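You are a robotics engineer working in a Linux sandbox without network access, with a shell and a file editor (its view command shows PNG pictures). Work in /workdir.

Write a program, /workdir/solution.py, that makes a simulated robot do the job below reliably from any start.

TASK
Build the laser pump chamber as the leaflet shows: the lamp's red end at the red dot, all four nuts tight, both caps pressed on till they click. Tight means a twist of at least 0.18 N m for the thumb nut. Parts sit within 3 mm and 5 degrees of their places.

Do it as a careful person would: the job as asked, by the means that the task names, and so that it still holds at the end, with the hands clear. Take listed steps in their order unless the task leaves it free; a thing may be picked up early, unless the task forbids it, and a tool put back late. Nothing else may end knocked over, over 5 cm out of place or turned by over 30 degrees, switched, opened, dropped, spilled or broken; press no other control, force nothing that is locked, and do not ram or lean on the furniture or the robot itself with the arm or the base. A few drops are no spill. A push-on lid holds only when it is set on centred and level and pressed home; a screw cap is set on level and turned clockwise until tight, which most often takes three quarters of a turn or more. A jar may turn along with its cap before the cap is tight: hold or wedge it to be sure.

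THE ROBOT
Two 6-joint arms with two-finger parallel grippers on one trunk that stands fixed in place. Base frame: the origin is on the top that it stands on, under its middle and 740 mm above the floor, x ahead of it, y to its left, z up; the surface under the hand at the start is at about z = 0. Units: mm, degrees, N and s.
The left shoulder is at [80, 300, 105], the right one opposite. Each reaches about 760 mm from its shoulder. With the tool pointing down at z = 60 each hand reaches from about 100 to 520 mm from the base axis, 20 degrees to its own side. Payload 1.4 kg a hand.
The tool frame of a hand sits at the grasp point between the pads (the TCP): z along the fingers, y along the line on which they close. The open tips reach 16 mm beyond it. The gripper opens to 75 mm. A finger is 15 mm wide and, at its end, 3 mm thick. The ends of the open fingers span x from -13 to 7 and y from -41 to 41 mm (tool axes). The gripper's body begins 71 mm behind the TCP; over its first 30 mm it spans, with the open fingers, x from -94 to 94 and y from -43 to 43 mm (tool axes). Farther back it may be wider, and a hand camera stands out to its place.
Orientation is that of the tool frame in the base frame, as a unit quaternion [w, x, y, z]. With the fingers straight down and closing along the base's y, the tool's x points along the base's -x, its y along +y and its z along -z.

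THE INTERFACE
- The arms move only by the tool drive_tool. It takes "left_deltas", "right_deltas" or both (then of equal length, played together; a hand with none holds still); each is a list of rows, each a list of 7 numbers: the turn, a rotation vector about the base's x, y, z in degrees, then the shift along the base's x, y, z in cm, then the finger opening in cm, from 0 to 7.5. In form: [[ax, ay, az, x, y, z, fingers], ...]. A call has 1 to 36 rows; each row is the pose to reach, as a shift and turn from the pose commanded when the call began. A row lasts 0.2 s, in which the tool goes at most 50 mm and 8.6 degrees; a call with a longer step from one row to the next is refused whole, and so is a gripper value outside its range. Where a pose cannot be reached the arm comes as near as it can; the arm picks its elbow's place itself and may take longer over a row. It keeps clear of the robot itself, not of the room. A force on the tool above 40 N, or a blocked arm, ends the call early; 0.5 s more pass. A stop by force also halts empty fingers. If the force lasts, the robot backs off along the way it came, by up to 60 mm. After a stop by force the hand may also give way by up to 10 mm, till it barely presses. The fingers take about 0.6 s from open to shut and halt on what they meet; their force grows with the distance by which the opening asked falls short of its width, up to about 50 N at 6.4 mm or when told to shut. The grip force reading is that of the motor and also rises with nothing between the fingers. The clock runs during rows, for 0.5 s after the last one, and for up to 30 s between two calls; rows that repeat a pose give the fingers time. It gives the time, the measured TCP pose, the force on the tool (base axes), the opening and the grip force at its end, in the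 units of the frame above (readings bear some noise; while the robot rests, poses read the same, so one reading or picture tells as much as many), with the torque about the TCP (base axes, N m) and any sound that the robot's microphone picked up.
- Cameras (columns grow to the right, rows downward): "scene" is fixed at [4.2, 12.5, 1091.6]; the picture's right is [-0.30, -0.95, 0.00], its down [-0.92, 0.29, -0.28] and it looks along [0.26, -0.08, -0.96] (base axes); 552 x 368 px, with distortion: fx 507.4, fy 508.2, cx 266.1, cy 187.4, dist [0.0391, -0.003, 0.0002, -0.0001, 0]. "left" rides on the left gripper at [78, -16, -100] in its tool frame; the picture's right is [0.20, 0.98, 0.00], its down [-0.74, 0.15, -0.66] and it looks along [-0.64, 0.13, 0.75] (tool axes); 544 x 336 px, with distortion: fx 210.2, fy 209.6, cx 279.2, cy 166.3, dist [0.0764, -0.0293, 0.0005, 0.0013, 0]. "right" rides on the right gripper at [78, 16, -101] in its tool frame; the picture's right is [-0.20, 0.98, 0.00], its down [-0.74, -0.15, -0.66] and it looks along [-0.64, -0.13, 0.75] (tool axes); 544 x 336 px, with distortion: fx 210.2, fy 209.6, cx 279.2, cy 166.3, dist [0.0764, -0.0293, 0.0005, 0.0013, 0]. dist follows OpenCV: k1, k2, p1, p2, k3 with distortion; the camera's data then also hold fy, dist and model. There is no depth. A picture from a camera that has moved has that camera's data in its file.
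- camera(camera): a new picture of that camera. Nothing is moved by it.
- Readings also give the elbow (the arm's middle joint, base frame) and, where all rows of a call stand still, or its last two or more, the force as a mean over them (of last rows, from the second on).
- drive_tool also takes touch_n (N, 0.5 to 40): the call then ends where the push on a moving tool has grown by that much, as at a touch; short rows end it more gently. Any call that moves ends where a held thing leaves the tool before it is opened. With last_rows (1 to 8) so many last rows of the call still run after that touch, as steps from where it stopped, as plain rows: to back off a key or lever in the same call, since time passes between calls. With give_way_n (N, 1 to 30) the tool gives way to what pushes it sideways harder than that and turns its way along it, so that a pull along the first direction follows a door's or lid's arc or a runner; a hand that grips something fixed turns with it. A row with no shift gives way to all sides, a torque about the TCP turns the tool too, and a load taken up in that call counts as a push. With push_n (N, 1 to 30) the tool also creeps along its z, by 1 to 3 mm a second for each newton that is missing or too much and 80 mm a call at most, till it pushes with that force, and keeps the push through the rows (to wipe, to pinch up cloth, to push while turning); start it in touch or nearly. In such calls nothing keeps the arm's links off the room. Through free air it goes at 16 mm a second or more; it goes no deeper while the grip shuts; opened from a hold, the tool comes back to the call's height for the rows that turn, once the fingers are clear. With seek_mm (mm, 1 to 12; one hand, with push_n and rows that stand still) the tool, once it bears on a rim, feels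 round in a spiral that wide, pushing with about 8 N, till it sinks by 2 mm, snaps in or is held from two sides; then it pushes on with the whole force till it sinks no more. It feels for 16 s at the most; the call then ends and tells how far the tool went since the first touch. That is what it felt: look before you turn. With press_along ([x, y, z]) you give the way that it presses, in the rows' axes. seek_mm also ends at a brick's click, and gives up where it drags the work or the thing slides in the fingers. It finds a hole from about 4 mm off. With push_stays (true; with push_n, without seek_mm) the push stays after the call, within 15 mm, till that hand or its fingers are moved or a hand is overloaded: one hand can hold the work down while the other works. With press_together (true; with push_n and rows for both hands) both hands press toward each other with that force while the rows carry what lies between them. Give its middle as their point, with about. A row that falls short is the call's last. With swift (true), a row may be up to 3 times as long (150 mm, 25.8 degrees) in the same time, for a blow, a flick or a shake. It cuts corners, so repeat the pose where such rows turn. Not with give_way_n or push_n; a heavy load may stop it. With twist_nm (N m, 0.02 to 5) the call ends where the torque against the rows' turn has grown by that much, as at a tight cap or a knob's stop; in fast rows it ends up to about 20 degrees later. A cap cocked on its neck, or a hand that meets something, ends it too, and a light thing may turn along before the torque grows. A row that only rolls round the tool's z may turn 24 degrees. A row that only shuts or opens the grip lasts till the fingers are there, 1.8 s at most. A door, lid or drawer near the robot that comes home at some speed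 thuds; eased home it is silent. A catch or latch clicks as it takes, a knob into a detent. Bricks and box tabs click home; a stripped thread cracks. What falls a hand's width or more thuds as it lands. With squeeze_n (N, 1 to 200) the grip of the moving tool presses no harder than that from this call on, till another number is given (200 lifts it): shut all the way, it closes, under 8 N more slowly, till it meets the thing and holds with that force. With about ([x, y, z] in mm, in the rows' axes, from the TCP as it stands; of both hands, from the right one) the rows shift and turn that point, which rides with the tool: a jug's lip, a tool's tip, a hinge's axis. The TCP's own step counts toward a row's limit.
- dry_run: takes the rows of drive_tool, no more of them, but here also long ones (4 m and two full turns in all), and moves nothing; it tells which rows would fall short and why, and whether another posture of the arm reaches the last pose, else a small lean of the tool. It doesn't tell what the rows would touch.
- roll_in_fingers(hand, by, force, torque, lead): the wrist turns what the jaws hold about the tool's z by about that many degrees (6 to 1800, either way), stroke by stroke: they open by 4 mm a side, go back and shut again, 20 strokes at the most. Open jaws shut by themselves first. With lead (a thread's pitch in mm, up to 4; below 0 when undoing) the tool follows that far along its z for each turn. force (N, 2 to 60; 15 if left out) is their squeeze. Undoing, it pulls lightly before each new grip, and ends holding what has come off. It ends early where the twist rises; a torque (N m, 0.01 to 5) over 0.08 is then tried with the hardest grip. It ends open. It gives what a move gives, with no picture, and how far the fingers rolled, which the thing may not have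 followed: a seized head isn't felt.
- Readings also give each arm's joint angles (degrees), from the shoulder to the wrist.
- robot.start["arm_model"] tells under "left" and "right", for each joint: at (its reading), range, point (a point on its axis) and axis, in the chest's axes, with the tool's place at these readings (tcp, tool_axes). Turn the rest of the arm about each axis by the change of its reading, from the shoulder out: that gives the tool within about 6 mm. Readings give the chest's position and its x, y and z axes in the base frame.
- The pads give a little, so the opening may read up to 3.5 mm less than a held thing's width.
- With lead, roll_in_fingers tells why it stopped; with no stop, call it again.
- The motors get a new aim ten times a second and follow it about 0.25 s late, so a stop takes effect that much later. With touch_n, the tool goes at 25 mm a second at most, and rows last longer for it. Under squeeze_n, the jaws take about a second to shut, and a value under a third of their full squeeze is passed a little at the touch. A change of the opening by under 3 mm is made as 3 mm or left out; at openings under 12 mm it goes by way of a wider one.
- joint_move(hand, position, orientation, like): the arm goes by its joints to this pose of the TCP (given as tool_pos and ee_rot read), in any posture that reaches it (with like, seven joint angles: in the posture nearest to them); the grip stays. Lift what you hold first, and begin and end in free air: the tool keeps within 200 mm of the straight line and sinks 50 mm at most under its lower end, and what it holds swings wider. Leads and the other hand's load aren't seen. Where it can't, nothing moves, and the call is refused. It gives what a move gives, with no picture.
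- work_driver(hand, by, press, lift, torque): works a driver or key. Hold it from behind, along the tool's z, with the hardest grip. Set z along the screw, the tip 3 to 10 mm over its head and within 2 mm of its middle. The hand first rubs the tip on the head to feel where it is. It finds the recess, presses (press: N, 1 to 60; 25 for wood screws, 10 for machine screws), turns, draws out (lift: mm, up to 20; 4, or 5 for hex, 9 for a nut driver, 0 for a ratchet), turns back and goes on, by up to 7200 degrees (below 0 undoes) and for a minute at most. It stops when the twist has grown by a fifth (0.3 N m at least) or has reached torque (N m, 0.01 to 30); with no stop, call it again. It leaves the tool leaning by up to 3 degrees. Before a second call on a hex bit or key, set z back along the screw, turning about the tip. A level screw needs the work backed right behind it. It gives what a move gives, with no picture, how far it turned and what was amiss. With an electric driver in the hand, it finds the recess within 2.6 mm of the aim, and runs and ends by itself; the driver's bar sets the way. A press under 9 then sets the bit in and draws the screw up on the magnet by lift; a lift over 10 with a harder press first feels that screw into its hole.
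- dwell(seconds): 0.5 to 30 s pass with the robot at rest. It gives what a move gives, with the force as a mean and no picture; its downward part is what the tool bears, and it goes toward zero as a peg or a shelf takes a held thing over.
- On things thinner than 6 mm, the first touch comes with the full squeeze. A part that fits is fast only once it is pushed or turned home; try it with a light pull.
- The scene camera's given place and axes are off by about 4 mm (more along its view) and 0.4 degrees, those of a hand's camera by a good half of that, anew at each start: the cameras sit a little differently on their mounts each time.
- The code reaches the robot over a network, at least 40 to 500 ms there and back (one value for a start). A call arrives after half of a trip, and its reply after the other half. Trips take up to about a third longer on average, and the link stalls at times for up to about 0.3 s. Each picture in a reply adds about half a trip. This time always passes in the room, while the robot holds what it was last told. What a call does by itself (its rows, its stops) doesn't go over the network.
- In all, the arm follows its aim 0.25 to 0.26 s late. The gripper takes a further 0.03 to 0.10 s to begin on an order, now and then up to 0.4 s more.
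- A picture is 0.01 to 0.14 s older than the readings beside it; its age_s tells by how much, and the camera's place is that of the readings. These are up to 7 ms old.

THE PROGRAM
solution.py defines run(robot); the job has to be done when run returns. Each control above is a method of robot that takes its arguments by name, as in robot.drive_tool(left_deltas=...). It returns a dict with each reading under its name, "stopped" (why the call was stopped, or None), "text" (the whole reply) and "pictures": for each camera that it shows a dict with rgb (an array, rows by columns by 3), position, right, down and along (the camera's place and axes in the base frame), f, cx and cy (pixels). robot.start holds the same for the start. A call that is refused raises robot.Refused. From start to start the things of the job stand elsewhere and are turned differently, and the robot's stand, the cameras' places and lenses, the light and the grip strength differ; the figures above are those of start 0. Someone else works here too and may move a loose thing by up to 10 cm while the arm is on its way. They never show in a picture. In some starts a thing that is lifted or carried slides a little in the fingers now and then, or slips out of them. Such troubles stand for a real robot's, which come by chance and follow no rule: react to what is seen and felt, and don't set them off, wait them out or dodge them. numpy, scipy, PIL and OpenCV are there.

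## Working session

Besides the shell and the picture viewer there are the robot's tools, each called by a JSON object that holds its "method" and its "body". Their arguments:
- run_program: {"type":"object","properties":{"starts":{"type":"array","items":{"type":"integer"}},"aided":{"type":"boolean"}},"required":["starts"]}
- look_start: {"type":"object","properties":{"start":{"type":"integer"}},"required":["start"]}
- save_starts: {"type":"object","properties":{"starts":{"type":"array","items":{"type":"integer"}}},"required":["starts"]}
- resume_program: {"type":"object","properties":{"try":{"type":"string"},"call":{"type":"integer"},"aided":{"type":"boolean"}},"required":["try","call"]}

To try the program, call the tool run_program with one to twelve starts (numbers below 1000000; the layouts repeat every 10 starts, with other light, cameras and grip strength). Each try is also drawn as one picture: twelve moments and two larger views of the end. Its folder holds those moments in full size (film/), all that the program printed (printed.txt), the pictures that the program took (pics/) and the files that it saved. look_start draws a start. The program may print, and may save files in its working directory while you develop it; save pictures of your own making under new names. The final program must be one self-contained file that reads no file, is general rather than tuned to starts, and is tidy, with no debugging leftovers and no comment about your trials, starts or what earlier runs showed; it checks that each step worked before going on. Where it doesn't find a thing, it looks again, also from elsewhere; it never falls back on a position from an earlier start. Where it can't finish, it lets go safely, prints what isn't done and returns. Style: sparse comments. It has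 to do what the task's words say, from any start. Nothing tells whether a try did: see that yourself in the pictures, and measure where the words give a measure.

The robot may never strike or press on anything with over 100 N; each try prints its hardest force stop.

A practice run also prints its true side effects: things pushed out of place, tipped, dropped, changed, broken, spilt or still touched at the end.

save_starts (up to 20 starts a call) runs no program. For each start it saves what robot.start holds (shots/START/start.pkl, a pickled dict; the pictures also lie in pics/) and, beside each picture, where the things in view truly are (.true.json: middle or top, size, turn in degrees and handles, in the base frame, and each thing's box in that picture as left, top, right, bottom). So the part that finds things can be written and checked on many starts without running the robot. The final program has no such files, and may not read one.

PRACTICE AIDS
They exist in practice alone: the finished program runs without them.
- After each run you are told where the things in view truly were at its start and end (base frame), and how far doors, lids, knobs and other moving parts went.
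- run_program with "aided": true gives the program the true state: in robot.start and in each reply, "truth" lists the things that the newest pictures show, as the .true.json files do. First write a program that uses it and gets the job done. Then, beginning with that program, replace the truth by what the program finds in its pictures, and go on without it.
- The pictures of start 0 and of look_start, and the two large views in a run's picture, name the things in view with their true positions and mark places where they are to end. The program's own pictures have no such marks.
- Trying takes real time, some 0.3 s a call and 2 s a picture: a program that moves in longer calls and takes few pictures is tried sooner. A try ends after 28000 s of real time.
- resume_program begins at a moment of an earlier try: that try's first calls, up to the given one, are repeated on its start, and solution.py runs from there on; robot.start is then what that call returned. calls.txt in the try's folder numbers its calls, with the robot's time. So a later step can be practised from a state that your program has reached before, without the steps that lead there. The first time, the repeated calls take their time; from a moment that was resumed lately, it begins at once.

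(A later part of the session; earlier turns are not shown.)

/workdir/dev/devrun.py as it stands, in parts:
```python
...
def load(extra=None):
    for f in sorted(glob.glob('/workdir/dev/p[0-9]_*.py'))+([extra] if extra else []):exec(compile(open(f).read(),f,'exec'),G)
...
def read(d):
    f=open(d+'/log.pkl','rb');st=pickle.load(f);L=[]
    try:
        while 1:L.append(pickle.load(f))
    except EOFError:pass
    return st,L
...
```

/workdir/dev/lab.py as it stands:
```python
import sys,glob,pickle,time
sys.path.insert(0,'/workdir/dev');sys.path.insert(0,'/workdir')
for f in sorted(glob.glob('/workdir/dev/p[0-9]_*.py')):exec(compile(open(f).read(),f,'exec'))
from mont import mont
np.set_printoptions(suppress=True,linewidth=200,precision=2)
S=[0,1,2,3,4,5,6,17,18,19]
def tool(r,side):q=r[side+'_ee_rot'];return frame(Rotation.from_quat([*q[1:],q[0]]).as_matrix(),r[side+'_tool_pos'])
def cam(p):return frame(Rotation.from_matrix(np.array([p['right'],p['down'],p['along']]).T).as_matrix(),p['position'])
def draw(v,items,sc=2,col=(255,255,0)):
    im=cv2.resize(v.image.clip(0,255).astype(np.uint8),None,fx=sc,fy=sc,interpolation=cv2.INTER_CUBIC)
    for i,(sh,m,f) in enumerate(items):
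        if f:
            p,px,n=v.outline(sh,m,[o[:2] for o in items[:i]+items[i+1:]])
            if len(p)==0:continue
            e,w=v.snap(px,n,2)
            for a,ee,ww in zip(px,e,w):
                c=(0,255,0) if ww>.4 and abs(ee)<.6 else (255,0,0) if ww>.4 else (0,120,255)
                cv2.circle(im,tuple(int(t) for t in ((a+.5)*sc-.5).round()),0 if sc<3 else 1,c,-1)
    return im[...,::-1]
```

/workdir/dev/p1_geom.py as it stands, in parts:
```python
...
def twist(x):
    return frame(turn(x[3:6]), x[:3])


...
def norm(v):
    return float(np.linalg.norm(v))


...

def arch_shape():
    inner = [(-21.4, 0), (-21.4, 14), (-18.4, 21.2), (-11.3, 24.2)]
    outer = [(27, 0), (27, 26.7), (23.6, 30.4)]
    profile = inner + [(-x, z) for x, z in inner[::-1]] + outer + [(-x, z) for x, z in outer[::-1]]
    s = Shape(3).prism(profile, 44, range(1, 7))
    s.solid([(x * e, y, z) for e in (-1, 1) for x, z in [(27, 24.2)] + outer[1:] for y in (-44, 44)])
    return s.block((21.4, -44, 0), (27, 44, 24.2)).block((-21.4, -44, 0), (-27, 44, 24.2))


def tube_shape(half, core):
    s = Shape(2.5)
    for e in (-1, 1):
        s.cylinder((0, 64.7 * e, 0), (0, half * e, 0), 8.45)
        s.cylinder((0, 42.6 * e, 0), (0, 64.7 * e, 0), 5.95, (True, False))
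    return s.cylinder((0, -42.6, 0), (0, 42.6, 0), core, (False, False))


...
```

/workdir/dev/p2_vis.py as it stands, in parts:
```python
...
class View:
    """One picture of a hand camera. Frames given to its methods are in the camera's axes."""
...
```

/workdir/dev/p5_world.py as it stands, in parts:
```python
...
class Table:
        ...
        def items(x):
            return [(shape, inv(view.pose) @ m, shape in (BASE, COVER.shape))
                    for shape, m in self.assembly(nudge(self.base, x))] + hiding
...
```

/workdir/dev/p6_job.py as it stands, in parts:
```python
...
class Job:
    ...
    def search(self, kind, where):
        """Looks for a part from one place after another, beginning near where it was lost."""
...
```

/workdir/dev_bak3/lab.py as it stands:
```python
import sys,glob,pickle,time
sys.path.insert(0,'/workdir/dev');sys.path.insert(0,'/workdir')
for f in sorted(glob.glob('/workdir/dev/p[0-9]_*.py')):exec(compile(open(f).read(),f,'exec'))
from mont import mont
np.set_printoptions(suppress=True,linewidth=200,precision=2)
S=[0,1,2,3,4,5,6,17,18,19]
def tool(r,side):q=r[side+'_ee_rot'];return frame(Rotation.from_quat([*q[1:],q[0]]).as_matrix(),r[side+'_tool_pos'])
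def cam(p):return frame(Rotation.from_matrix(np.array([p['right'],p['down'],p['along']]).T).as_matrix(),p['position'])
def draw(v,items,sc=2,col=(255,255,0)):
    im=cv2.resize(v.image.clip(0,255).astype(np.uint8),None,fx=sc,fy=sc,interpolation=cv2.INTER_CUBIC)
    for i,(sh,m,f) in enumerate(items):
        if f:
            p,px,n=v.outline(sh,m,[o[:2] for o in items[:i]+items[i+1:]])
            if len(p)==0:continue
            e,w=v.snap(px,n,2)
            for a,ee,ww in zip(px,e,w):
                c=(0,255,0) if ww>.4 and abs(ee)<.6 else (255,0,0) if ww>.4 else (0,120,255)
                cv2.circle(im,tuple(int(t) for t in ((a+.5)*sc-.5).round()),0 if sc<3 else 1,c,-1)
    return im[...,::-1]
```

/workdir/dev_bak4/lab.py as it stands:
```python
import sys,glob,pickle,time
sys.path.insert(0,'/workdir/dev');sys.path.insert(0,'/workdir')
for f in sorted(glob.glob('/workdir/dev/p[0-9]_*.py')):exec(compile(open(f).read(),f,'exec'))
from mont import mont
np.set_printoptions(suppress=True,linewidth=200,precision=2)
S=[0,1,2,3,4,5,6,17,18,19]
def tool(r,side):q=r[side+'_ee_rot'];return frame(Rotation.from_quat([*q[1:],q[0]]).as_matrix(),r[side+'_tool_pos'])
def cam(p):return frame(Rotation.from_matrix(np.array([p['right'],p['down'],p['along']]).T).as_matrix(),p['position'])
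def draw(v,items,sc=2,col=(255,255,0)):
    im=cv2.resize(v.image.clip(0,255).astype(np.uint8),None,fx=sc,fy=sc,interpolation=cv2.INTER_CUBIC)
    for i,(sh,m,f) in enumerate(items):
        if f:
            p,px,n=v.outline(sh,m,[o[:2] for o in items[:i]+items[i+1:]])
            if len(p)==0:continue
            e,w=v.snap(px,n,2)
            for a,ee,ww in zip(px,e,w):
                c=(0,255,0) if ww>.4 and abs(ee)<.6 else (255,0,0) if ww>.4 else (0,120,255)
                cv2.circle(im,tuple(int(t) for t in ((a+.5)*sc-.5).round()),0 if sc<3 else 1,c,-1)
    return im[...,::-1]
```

View /workdir/v/a.png

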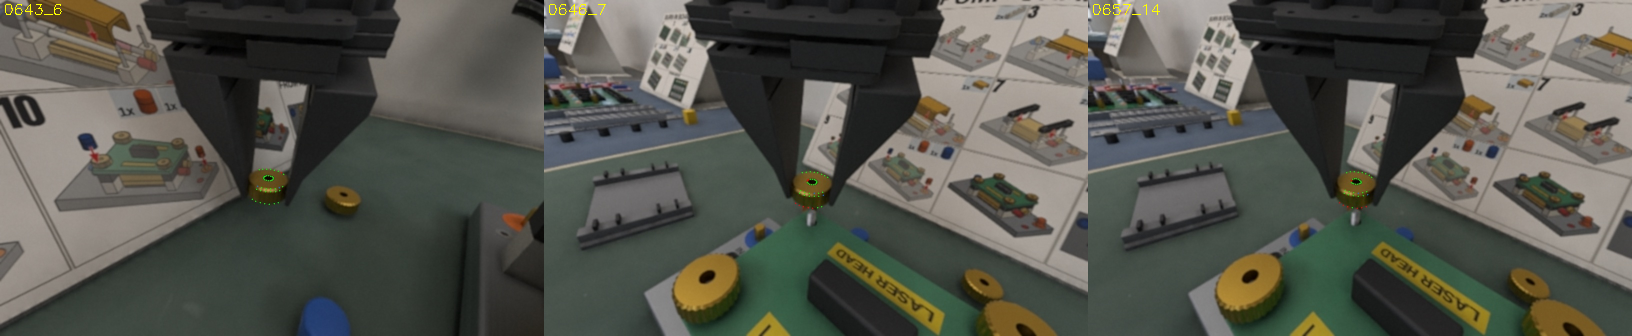

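```bash
cd /workdir
cat > dev/st.py <<'EOF'
import re,sys,glob,numpy as np,collections
np.set_printoptions(suppress=True,linewidth=200,precision=2)
P=collections.defaultdict(list);R=collections.defaultdict(list);H=[]
vec=lambda l:np.array(re.search(r'\[(.*?)\]',l).group(1).split(),float)
for d in sys.argv[1:]:
    L=open(d+'/notes.txt').read().split('\n')
    for i,l in enumerate(L):
        if 'PLACED' in l:
            m=re.search(r'(\w+) (?:True|False)? ?([\d.]+) (True|False) \[',l);P[m.group(1)].append([float(m.group(2)),m.group(3)=='True',*vec(l)])
        m=re.match(r'#\d+ refit (.*?) ([\d.]+) ([\d.]+) ([\d.]+) \[',l)
        if m and 'PLACED' not in L[i+1]:
            e=re.search(r'Terr\[(.*?)\]',l);e=np.linalg.norm(np.array(e.group(1).split(),float)) if e else 0
            R[m.group(1).split()[-1],e<12].append([float(m.group(k)) for k in(2,3,4)])
        if re.match(r'#\d+ hold',l) and (np.linalg.norm(vec(l)[:3])>1.8 or np.linalg.norm(vec(l)[3:])>2):H.append(d[-2:]+' '+l[:110])
for k,v in P.items():v=np.array(v);print(k,len(v),'share min',v[:,0].min(),'base',v[:,1].mean().round(2),'lo',v[:,2:].min(0),'hi',v[:,2:].max(0))
for k,v in sorted(R.items()):v=np.array(v);print(k,len(v),np.sort(v[:,0])[:4] if k[1] else np.sort(v[:,0])[-4:],'right',np.sort(v[:,2])[:3] if k[1] else np.sort(v[:,2])[-3:])
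print('\n'.join(H))
EOF
python3 dev/st.py runs/020_* runs/021_*
cat > /tmp/z3.py <<'EOF'
exec(open('/workdir/dev/lab.py').read())
S=pickle.load(open('/tmp/s0.pkl','rb'))+pickle.load(open('/tmp/s2.pkl','rb'))
def mk(d):
    v=View.__new__(View);v.__dict__.update(d);v.image=v.image.astype(np.float32);return v
src=open('/workdir/dev/p1_geom.py').read();src=src[src.index('def arch_shape'):src.index('def tube_shape')]
D=[(mk(v),items[0][1],(d[-1],n)) for d,n,v,items in S if items[0][0].startswith('arch')]
for h in (42.8,43.2,43.6,44,44.4):
    exec(src.replace('44',str(h)));s=arch_shape();o=[]
    for v,m,n in D:o.append(v.fit(lambda x:[(s,m@twist(x),True)],[1,1,1,.3,.3,.3],(3,2,2))[1])
    print(h,np.mean(o).round(3),np.array(o))
EOF
python3 /tmp/z3.py
```

```text
saddle 26 share min 0.84 base 1.0 lo [-1.  -0.6 -0.9 -0.2 -0.5 -0.6] hi [0.7 0.3 1.2 0.3 0.6 0.3]
reflector 25 share min 0.45 base 1.0 lo [-0.3 -0.6 -0.3 -0.7 -0.4 -0.3] hi [0.7 1.5 0.7 1.4 0.9 0.9]
rod 13 share min 0.61 base 1.0 lo [-0.2 -1.3 -0.7 -0.4 -0.  -0.4] hi [ 1.2  1.7  0.8  0.6 -0.   0.2]
lamp 13 share min 0.0 base 1.0 lo [-0.6 -0.2 -2.1 -0.7 -0.  -0.3] hi [ 1.1  2.3  0.6  0.7 -0.   0.4]
clamp 23 share min 0.54 base 1.0 lo [-1.2 -0.9 -0.9 -0.7 -0.3 -1.2] hi [1.6 0.9 3.4 0.3 1.  0.6]
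cover 11 share min 0.7 base 1.0 lo [-0.6 -0.8 -0.3 -0.3 -0.3 -0.2] hi [ 0.2 -0.  -0.1 -0.  -0.1  0. ]
nut 44 share min 0.63 base 1.0 lo [-0.5 -0.6 -0.7 -0.5 -0.4 -0. ] hi [ 0.8  0.7  1.7  0.3  0.6 -0. ]
cap 21 share min 0.5 base 1.0 lo [-0.2 -0.5  0.3 -0.8 -0.9 -0. ] hi [ 0.4  0.5  1.   0.1  0.7 -0. ]
('cap', np.True_) 48 [0.   0.   0.53 0.57] right [0.  0.  0.5]
('clamp', np.True_) 78 [0.32 0.39 0.4  0.41] right [0.44 0.49 0.5 ]
('cover', np.True_) 24 [0.65 0.66 0.68 0.71] right [0.7 0.7 0.7]
('lamp', np.False_) 3 [0.4  0.49 0.64] right [0.58 0.71 0.79]
('lamp', np.True_) 24 [0.39 0.44 0.45 0.46] right [0.47 0.47 0.48]
('nut', np.False_) 2 [0.14 0.2 ] right [0.03 0.06]
('nut', np.True_) 92 [0.1  0.28 0.6  0.6 ] right [0.18 0.64 0.91]
('reflector', np.False_) 4 [0.11 0.16 0.72 0.73] right [0.23 0.99 0.99]
('reflector', np.True_) 51 [0.38 0.45 0.54 0.54] right [0.87 0.98 0.98]
('rod', np.True_) 26 [0.48 0.55 0.61 0.61] right [0.42 0.57 0.58]
('saddle', np.False_) 1 [0.11] right [0.]
('saddle', np.True_) 52 [0.74 0.76 0.77 0.79] right [0.04 0.15 0.15]
31 #122 hold laser rod 0.61 [-4.2 -0.0 3.2 0.0 0.9 0.3] 9.30 Terr[0.7 -0.1 -2.0]y-90t7
31 #162 hold arched reflector 0.69 [2.1 0.0 -1.3 -0.1 -0.1 -0.0] 53.70 Terr[1.8 0.6 -2.3]y-9t2
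31 #218 hold clamp 0.70 [-1.1 1.1 -5.2 0.4 -3.0 -0.6] 17.10 Terr[-0.4 0.7 4.9]y-90t0
32 #125 hold laser rod 0.63 [-4.8 -0.5 -6.5 -0.0 -5.8 0.4] 9.50 Terr[3.0 3.4 3.8]y-95t9
32 #128 hold laser rod 0.76 [0.9 0.3 -0.1 0.0 2.0 -0.2] 9.50 Terr[1.8 1.7 2.4]y-90t10
34 #715 hold orange cap 0.69 [1.8 0.2 0.7 0.0 -0.3 -0.0] 16.60 Terr[0.8 0.1 -1.0]y-104t0
35 #973 hold orange cap 0.77 [-3.2 -0.0 -4.1 -0.0 2.2 0.0] 16.80 Terr[1.0 2.9 -4.5]y-93t1
38 #646 hold thumb nut 0.72 [2.0 -0.1 0.8 -0.1 -1.6 0.0] 24.40 Terr[4.6 -0.8 1.1]y-15t4
39 #126 hold laser rod 0.68 [0.5 -0.1 0.7 0.0 -2.6 -0.2] 9.50 Terr[-0.1 -0.0 1.8]y-90t7
39 #245 hold arched reflector 0.67 [0.2 -0.2 4.0 0.6 -0.6 -0.0] 53.80 Terr[0.1 -1.2 0.3]y-90t2
40 #83 hold saddle 0.88 [-0.4 0.0 1.3 -0.1 -2.7 0.1] 17.60 Terr[5.5 0.3 0.2]y-90t3
42.8 0.557 [0.53 0.47 0.46 0.52 0.47 0.57 0.59 0.62 0.64 0.63 0.59 0.58]
43.2 0.607 [0.56 0.58 0.55 0.58 0.53 0.61 0.69 0.64 0.67 0.66 0.6  0.61]
43.6 0.63 [0.58 0.59 0.55 0.6  0.54 0.63 0.7  0.72 0.74 0.68 0.61 0.62]
44 0.629 [0.57 0.59 0.55 0.6  0.54 0.63 0.69 0.71 0.74 0.69 0.61 0.63]
44.4 0.618 [0.56 0.57 0.52 0.58 0.53 0.63 0.68 0.69 0.72 0.69 0.62 0.63]
```

```bash
cd /workdir && wc -l dev/p*.py && cat dev/p1_geom.py dev/p4_arm.py
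```

```text
  361 dev/p1_geom.py
  183 dev/p2_vis.py
   89 dev/p3_kin.py
  156 dev/p4_arm.py
  173 dev/p5_world.py
  446 dev/p6_job.py
 1408 total
"""Assembles the laser pump chamber with two arms, guided by their hand cameras.

Every part has an edge model that is fitted to the pictures. The base plate serves as the
reference from which the errors of the arms' own pose readings are learnt.
"""
import collections
import copy
import functools
import itertools
import math

import cv2
import numpy as np
from scipy.optimize import least_squares
from scipy.spatial import ConvexHull
from scipy.spatial.transform import Rotation

UP = np.array([0.0, 0.0, 1.0])
DOWN = np.diag([-1.0, 1.0, -1.0, 1.0])


# ---------------------------------------------------------------- frames

def frame(rot=np.eye(3), pos=(0, 0, 0)):
    m = np.eye(4)
    m[:3, :3], m[:3, 3] = rot, pos
    return m


def turn(degrees):
    return cv2.Rodrigues(np.radians(np.asarray(degrees, float)))[0]


def angles(rot):
    return Rotation.from_matrix(rot).as_rotvec(degrees=True)


def twist(x):
    return frame(turn(x[3:6]), x[:3])


def at(x, y, z=0.0, yaw=0.0):
    return twist([x, y, z, 0, 0, yaw])


def nudge(m, x):
    """Shifts a frame by x[:3] and turns it about its own origin by x[3:], in the outer axes."""
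    return frame(turn(x[3:6]) @ m[:3, :3], m[:3, 3] + x[:3])


def offset(a, b):
    """The nudge that takes frame a to frame b."""
    return np.concatenate([b[..., :3, 3] - a[..., :3, 3],
                           angles(b[..., :3, :3] @ a[..., :3, :3].swapaxes(-1, -2))], -1)


def raised(m, dz):
    return at(0, 0, dz) @ m


def tilt(m):
    return math.degrees(math.acos(np.clip(m[2, 2], -1, 1)))


def inv(m):
    return frame(m[:3, :3].T, -m[:3, :3].T @ m[:3, 3])


def apply(m, points):
    return np.asarray(points, float) @ m[:3, :3].T + m[:3, 3]


def unit(v):
    v = np.asarray(v, float)
    return v / np.maximum(np.linalg.norm(v, axis=-1, keepdims=True), 1e-9)


def norm(v):
    return float(np.linalg.norm(v))


def yaw_of(m):
    return math.degrees(math.atan2(-m[0, 1], m[1, 1]))


def corners(lo, hi):
    return np.array(list(itertools.product(*zip(lo, hi))), float)


def tool_pose(x, y, z, yaw=0.0, pitch=0.0):
    """Fingers down; yaw 0 closes along y, and pitch swings the tips away from the camera."""
    return at(x, y, z, yaw) @ twist([0, 0, 0, 0, -pitch, 0]) @ DOWN


# ---------------------------------------------------------------- shapes

class Shape:
    """Sampled edges for fitting, and convex solids for occlusion and clearance."""

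    def __init__(self, step=3.0):
        self.step = step
        self.samples = np.zeros((0, 12))  # point, tangent, normals of the two faces
        self.tubes, self.solids = [], []
        self.corners = np.zeros((0, 3))

    def line(self, a, b, n1, n2, trim=1.0):
        a, b = np.array(a, float), np.array(b, float)
        length = norm(b - a)
        if length > 2 * trim + 0.2:
            n = max(1, round(length / self.step))
            ts = (trim + (length - 2 * trim) * (np.arange(n) + 0.5) / n) / length
            self.samples = np.vstack([self.samples] + [np.r_[a + (b - a) * t, unit(b - a), n1, n2] for t in ts])
        return self

    def ring(self, centre, radius, n, axis=UP, rim=False):
        spokes = self.spokes(axis, n)
        rows = [np.r_[centre + radius * e, np.cross(axis, e), axis, e if rim else axis] for e in spokes]
        self.samples = np.vstack([self.samples] + rows)
        return self

    @staticmethod
    def spokes(axis, n):
        u = unit(np.cross(axis, [0.3, 0.5, 0.81]))
        t = np.arange(n) * 2 * math.pi / n
        return np.outer(np.cos(t), u) + np.outer(np.sin(t), np.cross(axis, u))

    def solid(self, points):
        points = np.array(points, float)
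        self.solids.append((np.unique(ConvexHull(points).equations.round(4), axis=0), points))
        self.corners = np.vstack([self.corners, points])
        return self

    def block(self, lo, hi):
        return self.solid(corners(lo, hi))

    def cylinder(self, a, b, radius, ends=(True, True), n=20, opaque=True):
        a, b = np.array(a, float), np.array(b, float)
        axis = unit(b - a)
        for end, sign, shown in zip((a, b), (-1, 1), ends):
            if shown:
                self.ring(end, radius, n, sign * axis, rim=True)
        self.tubes.append((a + axis, b - axis, radius, max(2, round(norm(b - a) / self.step))))
        if opaque:
            self.solid([end + radius * e for end in (a, b) for e in self.spokes(axis, 12)])
        return self

    def prism(self, profile, half, smooth=()):
        """Edges of an (x, z) profile, given anticlockwise, drawn out along y."""
        points = np.array([(x, 0, z) for x, z in profile], float)
        along = unit(np.roll(points, -1, 0) - points)
        normals = np.c_[along[:, 2], np.zeros(len(points)), -along[:, 0]]
        y = np.array([0, 1.0, 0])
        for i, p in enumerate(points):
            j = (i + 1) % len(points)
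            if i not in smooth:
                self.line(p - half * y, p + half * y, normals[i - 1], normals[i])
            for s in (-1, 1):
                self.line(p + s * half * y, points[j] + s * half * y, normals[i], s * y,
                          0 if i in smooth or j in smooth else 1)
        return self

    def box(self, x, y, z0, z1):
        return self.prism([(-x, z0), (x, z0), (x, z1), (-x, z1)], y).block((-x, -y, z0), (x, y, z1))

    def edges(self, eye):
        """Points and tangents of the edges that can be seen from eye."""
        s = self.samples
        to_eye = unit(eye - s[:, :3])
        s = s[np.maximum((to_eye * s[:, 6:9]).sum(1), (to_eye * s[:, 9:]).sum(1)) > 0.08]
        points, tangents = [s[:, :3]], [s[:, 3:6]]
        for a, b, radius, n in self.tubes:
            axis = unit(b - a)
            out = eye - a - axis * ((eye - a) @ axis)
            k = radius / max(norm(out), 1e-6)
            for side in (-1, 1) if k < 0.9 else ():
                rim = radius * (unit(out) * k + side * np.cross(axis, unit(out)) * math.sqrt(1 - k * k))
                points.append(a + rim + np.outer((np.arange(n) + 0.5) / n, b - a))
                tangents.append(np.tile(axis, (n, 1)))
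        points, tangents = np.vstack(points), np.vstack(tangents)
        seen = ~self.hides(eye, points, -0.35)
        return points[seen], tangents[seen]

    def hides(self, eye, points, grow):
        hidden = np.zeros(len(points), bool)
        for planes, _ in self.solids:
            rate = (points - eye) @ planes[:, :3].T
            t = (grow - planes[:, :3] @ eye - planes[:, 3]) / np.where(np.abs(rate) < 1e-9, 1e-9, rate)
            enter, leave = np.where(rate < 0, t, 0).max(1), np.where(rate >= 0, t, 1).min(1)
            hidden |= np.maximum(enter, 0) < np.minimum(leave, 1)
        return hidden


# Base frame: the middle of the plate's top. Parts stand on their origin; tubes lie through theirs.
PLATE, STUD_TOP, THREAD_FOOT, PORT_TOP = 20.2, 59.2, 46.6, 14.0
STUDS = [(36, -54), (-36, 54), (36, 54), (-36, -54)]
SPOTS = {'blue': (30, 107, 0), 'orange': (30, -107, 0), 'red': (-13, -107, 0)}


def base_shape():
    s = Shape(4).block((-54.5, -124.5, -PLATE), (54.5, 124.5, -1.25))
    for e in (-1, 1):
        s.line((54.5 * e, -124.5, -1.25), (54.5 * e, 124.5, -1.25), (e, 0, 0), UP)
        s.line((-54.5, 124.5 * e, -1.25), (54.5, 124.5 * e, -1.25), (0, e, 0), UP)
        s.ring((30, 107 * e, 0), 13.85, 28).ring((44, 85 * e, 0), 1.65, 8)
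        s.cylinder((30, 107 * e, 0), (30, 107 * e, 13.8), 3.9, (False, True), 12)
    for x, y in STUDS:
        s.cylinder((x, y, 0), (x, y, STUD_TOP - 1), 2.95, (False, False))
        s.ring((x, y, STUD_TOP), 1.9, 10, rim=True)
    return s.ring(SPOTS['red'], 7.87, 24)


def bar_shape(height, notched_top):
    level, sign = (height, -1) if notched_top else (0, 1)
    notches = [(c - 6.5 * math.cos(t), level + sign * 6.5 * math.sin(t))
               for c in (-13, 13) for t in np.linspace(0, math.pi, 7)]
    if notched_top:
        profile, first = [(-46, 0), (46, 0), (46, height)] + notches[::-1] + [(-46, height)], 4
    else:
        profile, first = [(-46, 0)] + notches + [(46, 0), (46, height), (-46, height)], 2
    s = Shape(2.5).prism(profile, 9, [first + i + j for i in (0, 7) for j in range(5)])
    s.block((-46, -9, 0 if notched_top else 6.5), (46, 9, height - 6.5 if notched_top else height))
    for a, b in ((-46, -19.5), (-6.5, 6.5), (19.5, 46)):
        s.block((a, -9, 0), (b, 9, height))
    return s.ring((-36, 0, height), 3.5, 14).ring((36, 0, height), 3.5, 14)


def cover_shape():
    s = Shape(3).box(48, 66, 0, 7.8).box(6.6, 21.6, 7.8, 25.3)
    for x, y in STUDS:
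        s.ring((x, y, 7.8), 3.7, 14)
    for e in (-1, 1):
        label = [(22 * e, -30.1, 7.8), (34.1 * e, -30.1, 7.8), (34.1 * e, 30.1, 7.8), (22 * e, 30.1, 7.8)]
        for i in range(4):
            s.line(label[i - 1], label[i], UP, UP)
    return s


def flat_shape():
    trough = [(20.7 * t, 8.7 + 5.4 * t * t) for t in np.linspace(1, -1, 7)]
    s = Shape(3).prism([(-27, 0), (27, 0), (27, 10), (20.7, 10)] + trough + [(-20.7, 10), (-27, 10)], 44, range(5, 10))
    for e in (-1, 1):
        s.block((20.7 * e, -44, 0), (27 * e, 44, 10))
        s.solid([(x * e, y, z) for x, z in ((0, 0), (0, 8.2), (20.7, 13), (20.7, 0)) for y in (-44, 44)])
    return s


def arch_shape():
    inner = [(-21.4, 0), (-21.4, 14), (-18.4, 21.2), (-11.3, 24.2)]
    outer = [(27, 0), (27, 26.7), (23.6, 30.4)]
    profile = inner + [(-x, z) for x, z in inner[::-1]] + outer + [(-x, z) for x, z in outer[::-1]]
    s = Shape(3).prism(profile, 44, range(1, 7))
    s.solid([(x * e, y, z) for e in (-1, 1) for x, z in [(27, 24.2)] + outer[1:] for y in (-44, 44)])
    return s.block((21.4, -44, 0), (27, 44, 24.2)).block((-21.4, -44, 0), (-27, 44, 24.2))


def tube_shape(half, core):
    s = Shape(2.5)
    for e in (-1, 1):
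        s.cylinder((0, 64.7 * e, 0), (0, half * e, 0), 8.45)
        s.cylinder((0, 42.6 * e, 0), (0, 64.7 * e, 0), 5.95, (True, False))
    return s.cylinder((0, -42.6, 0), (0, 42.6, 0), core, (False, False))


def nut_shape():
    s = Shape(2).cylinder((0, 0, 4.7), (0, 0, 13.5), 12.85, n=28).cylinder((0, 0, 0), (0, 0, 4.7), 6.5, (False, False))
    s.solid([z * UP + radius * e for z, radius in ((13, 13.2), (15, 12.3)) for e in s.spokes(UP, 12)])
    return s.ring((0, 0, 15), 12, 28).ring((0, 0, 15), 3.1, 16)


def cap_shape():
    return Shape(2).cylinder((0, 0, 0.2), (0, 0, 21.3), 8.85, n=24)


def finger_edges(gap):
    """The outline of both fingers as a hand camera sees it while they are wide open."""
    s = Shape(2.5)
    outline = [(6.27, 23.26, -48.98), (6.45, 7.49, -11.45), (6.13, 2.88, 15.8), (6.38, 0.1, 15.78), None,
               (1.72, 0.26, 16.42), (-4.62, 0.1, 15.94), (-17.46, 0.14, 1.88), (-47.9, 2.2, -31.5)]
    for e in (-1, 1):
        for a, b in zip(outline, outline[1:]):
            if a and b:
                s.line(*((np.array([a, b]) + [0, gap / 2, 0]) * [1, e, 1]), (1, 0, 0), (1, 0, 0), 0.8)
    return s


def hand_solids(gap):
    """Convex pieces of the gripper, in the tool frame."""
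    levels = [(16.2, -4.8, 3), (-10, -28.5, 7.5), (-52, -66, 25.5), (-71, -66, 25.5)]
    pieces = [[(x, e * (gap / 2 + y), z) for z, back, thick in pair for x in (back, 6.8) for y in (0, thick)]
              for e in (-1, 1) for pair in zip(levels, levels[1:])]
    pieces.append(corners((-80, -56, -68), (14, 56, -130)))
    return np.array(pieces, float)


def cloud(pieces, spacing):
    """Points all over the faces of six-sided pieces, each given by its corners."""
    points = []
    for piece in np.reshape(pieces, (-1, 2, 2, 2, 3)):
        counts = [2 + int(np.linalg.norm(np.diff(piece, axis=i), axis=-1).max() / spacing) for i in range(3)]
        u, v, w = (g.reshape(-1, 1) for g in np.meshgrid(*(np.linspace(0, 1, n) for n in counts)))
        weights = np.hstack([a * b * c for a in (1 - u, u) for b in (1 - v, v) for c in (1 - w, w)])
        points.append(weights[(weights == 0).any(1)] @ piece.reshape(8, 3))
    return np.vstack(points)


@functools.lru_cache(None)
def hand_points(gap):
    body = [corners((-94, -56, -67), (14, 56, -70)), corners((14, -42, -72), (104, 42, -75))]
    wrist = [corners((-84, -40, -130), (-4, 40, -200)), corners((50, -42, -100), (104, 42, -130))]
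    return np.vstack([cloud(hand_solids(gap)[:-1], 6), cloud(body, 7), *wrist])


# ---------------------------------------------------------------- parts

class Kind:
    """What is known of a sort of part.

    patches: boxes inside it, each of one colour. grips: where the fingertips go, the hand's yaw
    and the width. catches: heights over its seat at which it may catch. axis: the one that it is round about.
    """

    def __init__(self, name, shape, patches, grips, catches, axis=None, two_way=True, squeeze=45, depth=0):
        self.name, self.shape, self.grips, self.catches = name, shape, grips, catches
        self.axis, self.squeeze, self.entry, self.depth = axis, squeeze, catches[0], depth
        self.patches = [(colour, corners(lo, hi)) for colour, lo, hi in patches]
        self.spins = [at(0, 0, 0, a) for a in range(0, 360, 15 if axis == 2 else 180 if two_way else 360)]
        self.points = cloud([corners(shape.corners.min(0), shape.corners.max(0))], 8)

    def align(self, pose, like):
        """Of all the frames that describe this pose, the one nearest to another."""
        poses = [pose @ spin for spin in self.spins]
        if self.axis is not None:
            i, j = (self.axis + 1) % 3, (self.axis + 2) % 3
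            for k, m in enumerate(poses):
                r = m[:3, :3].T @ like[:3, :3]
                spin = math.degrees(math.atan2(r[j, i] - r[i, j], r[i, i] + r[j, j]))
                poses[k] = m @ frame(turn(spin * np.eye(3)[self.axis]))
        return min(poses, key=lambda m: norm(offset(m, like)[3:]))


SADDLE = Kind('saddle', bar_shape(24, True), [('white', (-45, -8, 20), (45, 8, 24))],
              [((x, 0, 7), 0, 18) for x in (0, -20, 20)], (STUD_TOP, THREAD_FOOT))
CLAMP = Kind('clamp', bar_shape(18, False), [('black', (-45, -8, 3), (45, 8, 17))],
             [((39, 0, 4), 0, 18), ((37, 0, 4), 0, 18)], (STUD_TOP - 24, THREAD_FOOT - 24))
FLAT = Kind('flat reflector', flat_shape(), [('gold', (-26, -43, 2), (26, 43, 10))],
            [((0, y, 3.5), 90, 54) for y in (0, 8, 16, -8, -16)], (24,))
ARCH = Kind('arched reflector', arch_shape(), [('gold', (-26, -43, 20), (26, 43, 28))],
            [((0, y, 14), 90, 54) for y in (0, 8, -8)], (21, 14))
ROD = Kind('laser rod', tube_shape(76, 3.3),
           [('pink', (-3, -41, 0), (3, 41, 0))] + [('gold', (-7, 66 * e, -2), (7, 75 * e, 2)) for e in (-1, 1)],
           [((0, y, -5), 90, 10) for y in (0, 10, -10)], (8,), axis=1, squeeze=20)
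LAMP = Kind('lamp', tube_shape(86, 5),
            [('red', (-7, -85, -2), (7, -66, 2)), ('grey', (-5, -64, -1), (5, -44, 1)), ('grey', (-5, 44, -1), (5, 64, 1))],
            [((0, y, -5), 90, 10) for y in (0, 10, -10)], (8,), axis=1, two_way=False, squeeze=20)
COVER = Kind('cover', cover_shape(), [('green', (-47, -65, 2), (47, 65, 8))],
             [((0, 0, 11), 0, 44), ((0, 0, 11), 90, 14)], (STUD_TOP - 42, THREAD_FOOT - 42))
NUT = Kind('thumb nut', nut_shape(), [('gold', (-10, -10, 6), (10, 10, 14))], [((0, 0, 3), 0, 26)], (STUD_TOP - 50,),
           axis=2, depth=5)
CAPS = {colour: Kind(colour + ' cap', cap_shape(), [(colour, (-7, -7, 2), (7, 7, 21))], [((0, 0, 6), 0, 18)],
                     (PORT_TOP,), axis=2, depth=4) for colour in ('blue', 'orange')}
BASE = base_shape()


# ---------------------------------------------------------------- arms

class Retry(Exception):
    """A step went wrong in a way that another go may mend; where is the pose at which a part got lost."""

    def __init__(self, text, where=None):
        super().__init__(text)
        self.where = where


class Arm(Chain):
    """Moves one hand. Poses are where the tool truly is, as far as that has been learnt."""

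    STIFFNESS = np.array([85, 85, 85, 10, 9, 9])  # N m per radian
    SWINGS = np.outer(np.repeat([1, -0.75, 0.55, -0.4, 0.25, -0.1, 0], 2), [0.55, 1.2, 1.2, 0.9, 0.7, 0.6])

    def __init__(self, robot, side):
        super().__init__(robot.start, side)
        self.robot, self.side = robot, side
        self.sign = 1 if side == 'left' else -1
        self.q = self.home.copy()
        self.opening, self.clicked = 75.0, False
        self.kind = self.held = self.grey = None
        self.take(robot.start)
        self.aim = self.read
        picture = robot.start['pictures'][side]
        axes = Rotation.from_matrix(np.array([picture['right'], picture['down'], picture['along']]).T)
        self.mount = inv(self.read) @ frame(axes.as_matrix(), picture['position'])

    def take(self, reply):
        w, x, y, z = reply[self.side + '_ee_rot']
        self.read = frame(Rotation.from_quat([x, y, z, w]).as_matrix(), reply[self.side + '_tool_pos'])
        rough = np.array(reply[self.side + '_joint angles'])[self.joints]
        motors = self.solve([self.read], self.nominal, rough, margin=-20)[0][0]
        self.q = np.clip(self.q, motors - self.PLAY, motors + self.PLAY)
        self.gap, self.torque = reply[self.side + '_finger_gap'], reply[self.side + '_moment'][2]
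        self.force = np.array(reply[self.side + '_contact_force'])
        self.stopped, self.short = reply['stopped'], 'out of reach' in reply['text']
        self.clicked |= any(sound in str(reply.get('heard')) for sound in ('snap', 'click'))
        if reply.get('heard') or self.stopped or self.short:
            note('EVENT', reply.get('heard'), str(self.stopped)[:90], self.short)
        if self.stopped or self.short:
            self.aim = self.read
        if self.kind and self.gap < 4:
            kind, self.kind = self.kind, None
            raise Retry(f'the {kind.name} slipped out of the fingers', self.pose @ self.held)

    @property
    def pose(self):
        return self.actual([self.q])[0][0]

    def call(self, control, deltas, **options):
        rows = [[*map(float, d[3:]), *map(float, d[:3] / 10), self.opening / 10] for d in deltas]
        try:
            return control(**{self.side + '_deltas': rows}, **options)
        except self.robot.Refused as refusal:
            raise Retry(f'a move was refused: {refusal}') from None

    def drive(self, path, in_touch=False, **options):
        """One call. In free air each call makes up for the lag of the last; in touch that would pile up force."""
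        lead = self.PLAY * np.tanh(np.diff(np.vstack([self.q, path]), axis=0) / 0.05)
        frames = self.nominal(path + lead)[0]
        deltas = list(offset(self.aim if in_touch else self.read, frames))
        reply = self.call(self.robot.drive_tool, deltas + deltas[-1:], **options)
        self.q, self.aim = path[-1] - 2 * lead[-1], frames[-1]
        self.take(reply)

    def play(self, path, speed=30, **options):
        """Drives through rows of joint angles at about speed mm a row."""
        path = np.vstack([self.q, path])
        frames = self.nominal(path)[0]
        steps = offset(frames[:-1], frames[1:])
        cost = np.max([np.linalg.norm(steps[:, :3], axis=1) / speed, np.linalg.norm(steps[:, 3:], axis=1) / 6,
                       np.abs(np.diff(path, axis=0)).max(1) / 9], 0)
        done = np.r_[0, np.cumsum(cost + 1e-6)]
        n = math.ceil(done[-1] * 1.25)
        t = np.arange(1, n + 1) / n
        t = done[-1] * (t - 0.24 * np.sin(2 * math.pi * t) / (2 * math.pi))
        rows = np.array([np.interp(t, done, joint) for joint in path.T]).T
        for i in range(0, n, 35):
            self.drive(rows[i:i + 35], **options)
            if self.stopped or self.short:
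                break

    def reaches(self, poses):
        """Whether the arm gets through these poses without meeting the robot itself."""
        stops = self.solve(poses, firmness=1)[0]
        path = np.vstack([np.linspace(self.q, stops[0], 8)[1:], stops[1:]])
        return 'meet' not in self.call(self.robot.dry_run, offset(self.read, self.nominal(path)[0]))['text']

    def near(self, poses):
        return self.solve(poses, start=self.q, firmness=2, margin=1.5)[0]

    def place_on(self, path):
        return int(np.abs(path - self.q).max(1).argmin())

    def line(self, goal, speed=20, **options):
        """Goes straight to a pose; the tool leans if it has to."""
        start = self.pose
        step = offset(start, goal)
        n = 1 + int(norm(step) / 15)
        self.play(self.near([nudge(start, step * (i + 1) / n) for i in range(n)]), speed, **options)

    def settle(self, goal, within):
        for _ in range(2):
            miss = offset(self.pose, goal)
            if norm(miss[:2]) > within or abs(miss[2]) > 2 * within or norm(miss[3:]) > 1.2 * within:
                self.line(goal)

    def centre(self, goal):
        """Comes to rest at a nearby pose in dying swings, which leaves no joint held off by its friction."""
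        self.drive(self.near([goal]) + self.SWINGS)

    def rub(self, pose, widths, heights, heading=0.0):
        """Sweeps to and fro through a pose, in ever other directions, while sinking."""
        t = np.arange(1, 36)
        sweep = np.linspace(*widths, 35) * np.sin(t * math.pi / 3.5)
        z = np.interp(t, (0, 27, 35), heights)
        shifts = np.c_[sweep * np.cos(heading + 0.2 * t), sweep * np.sin(heading + 0.2 * t), z]
        self.drive(self.near([at(*shift) @ pose for shift in shifts]), in_touch=True)

    def bear(self, pose, forces):
        """Pushes straight down at a pose, a force a row, by loading each joint's spring with its share."""
        q = self.near([pose])
        levers = -np.degrees(self.nominal(q)[1][0, 2]) / 1000
        self.drive(q + np.degrees(np.outer(forces, levers / self.STIFFNESS)), in_touch=True)

    def grip(self, opening, squeeze=200):
        self.opening = float(min(opening, 75))
        self.take(self.call(self.robot.drive_tool, np.zeros((2, 6)), squeeze_n=squeeze))

    def look(self):
        view = View(self.robot.camera(camera=self.side)['pictures'][self.side])
        view.q, view.gap = self.q, self.gap
        if self.grey is not None:
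            self.prepare(view)
        return view

    def prepare(self, view):
        view.pose = self.actual([view.q])[0][0] @ self.mount
        view.free &= ~view.silhouette(hand_solids(view.gap), inv(self.mount), 3)
        view.classify(self.grey)

    def find_mount(self, views):
        """Fits the camera's place on the hand to the fingers, which stand out in the mean of the pictures."""
        view = copy.copy(views[0])
        view.image = np.mean([v.image for v in views], 0)
        fingers = finger_edges(75)
        starts = [(0, 0, 0)] + list(itertools.product((-2.5, 2.5), repeat=3))
        x, share = max((view.fit(lambda x: [(fingers, inv(nudge(self.mount, x)), True)], [2.5] * 3 + [0.15] * 3,
                                 (10, 6, 4, 3, 2, 2), [*s, 0, 0, 0]) for s in starts), key=lambda r: r[1])
        note('mount', share, x)
        if share > 0.6:
            self.mount = nudge(self.mount, x)
```

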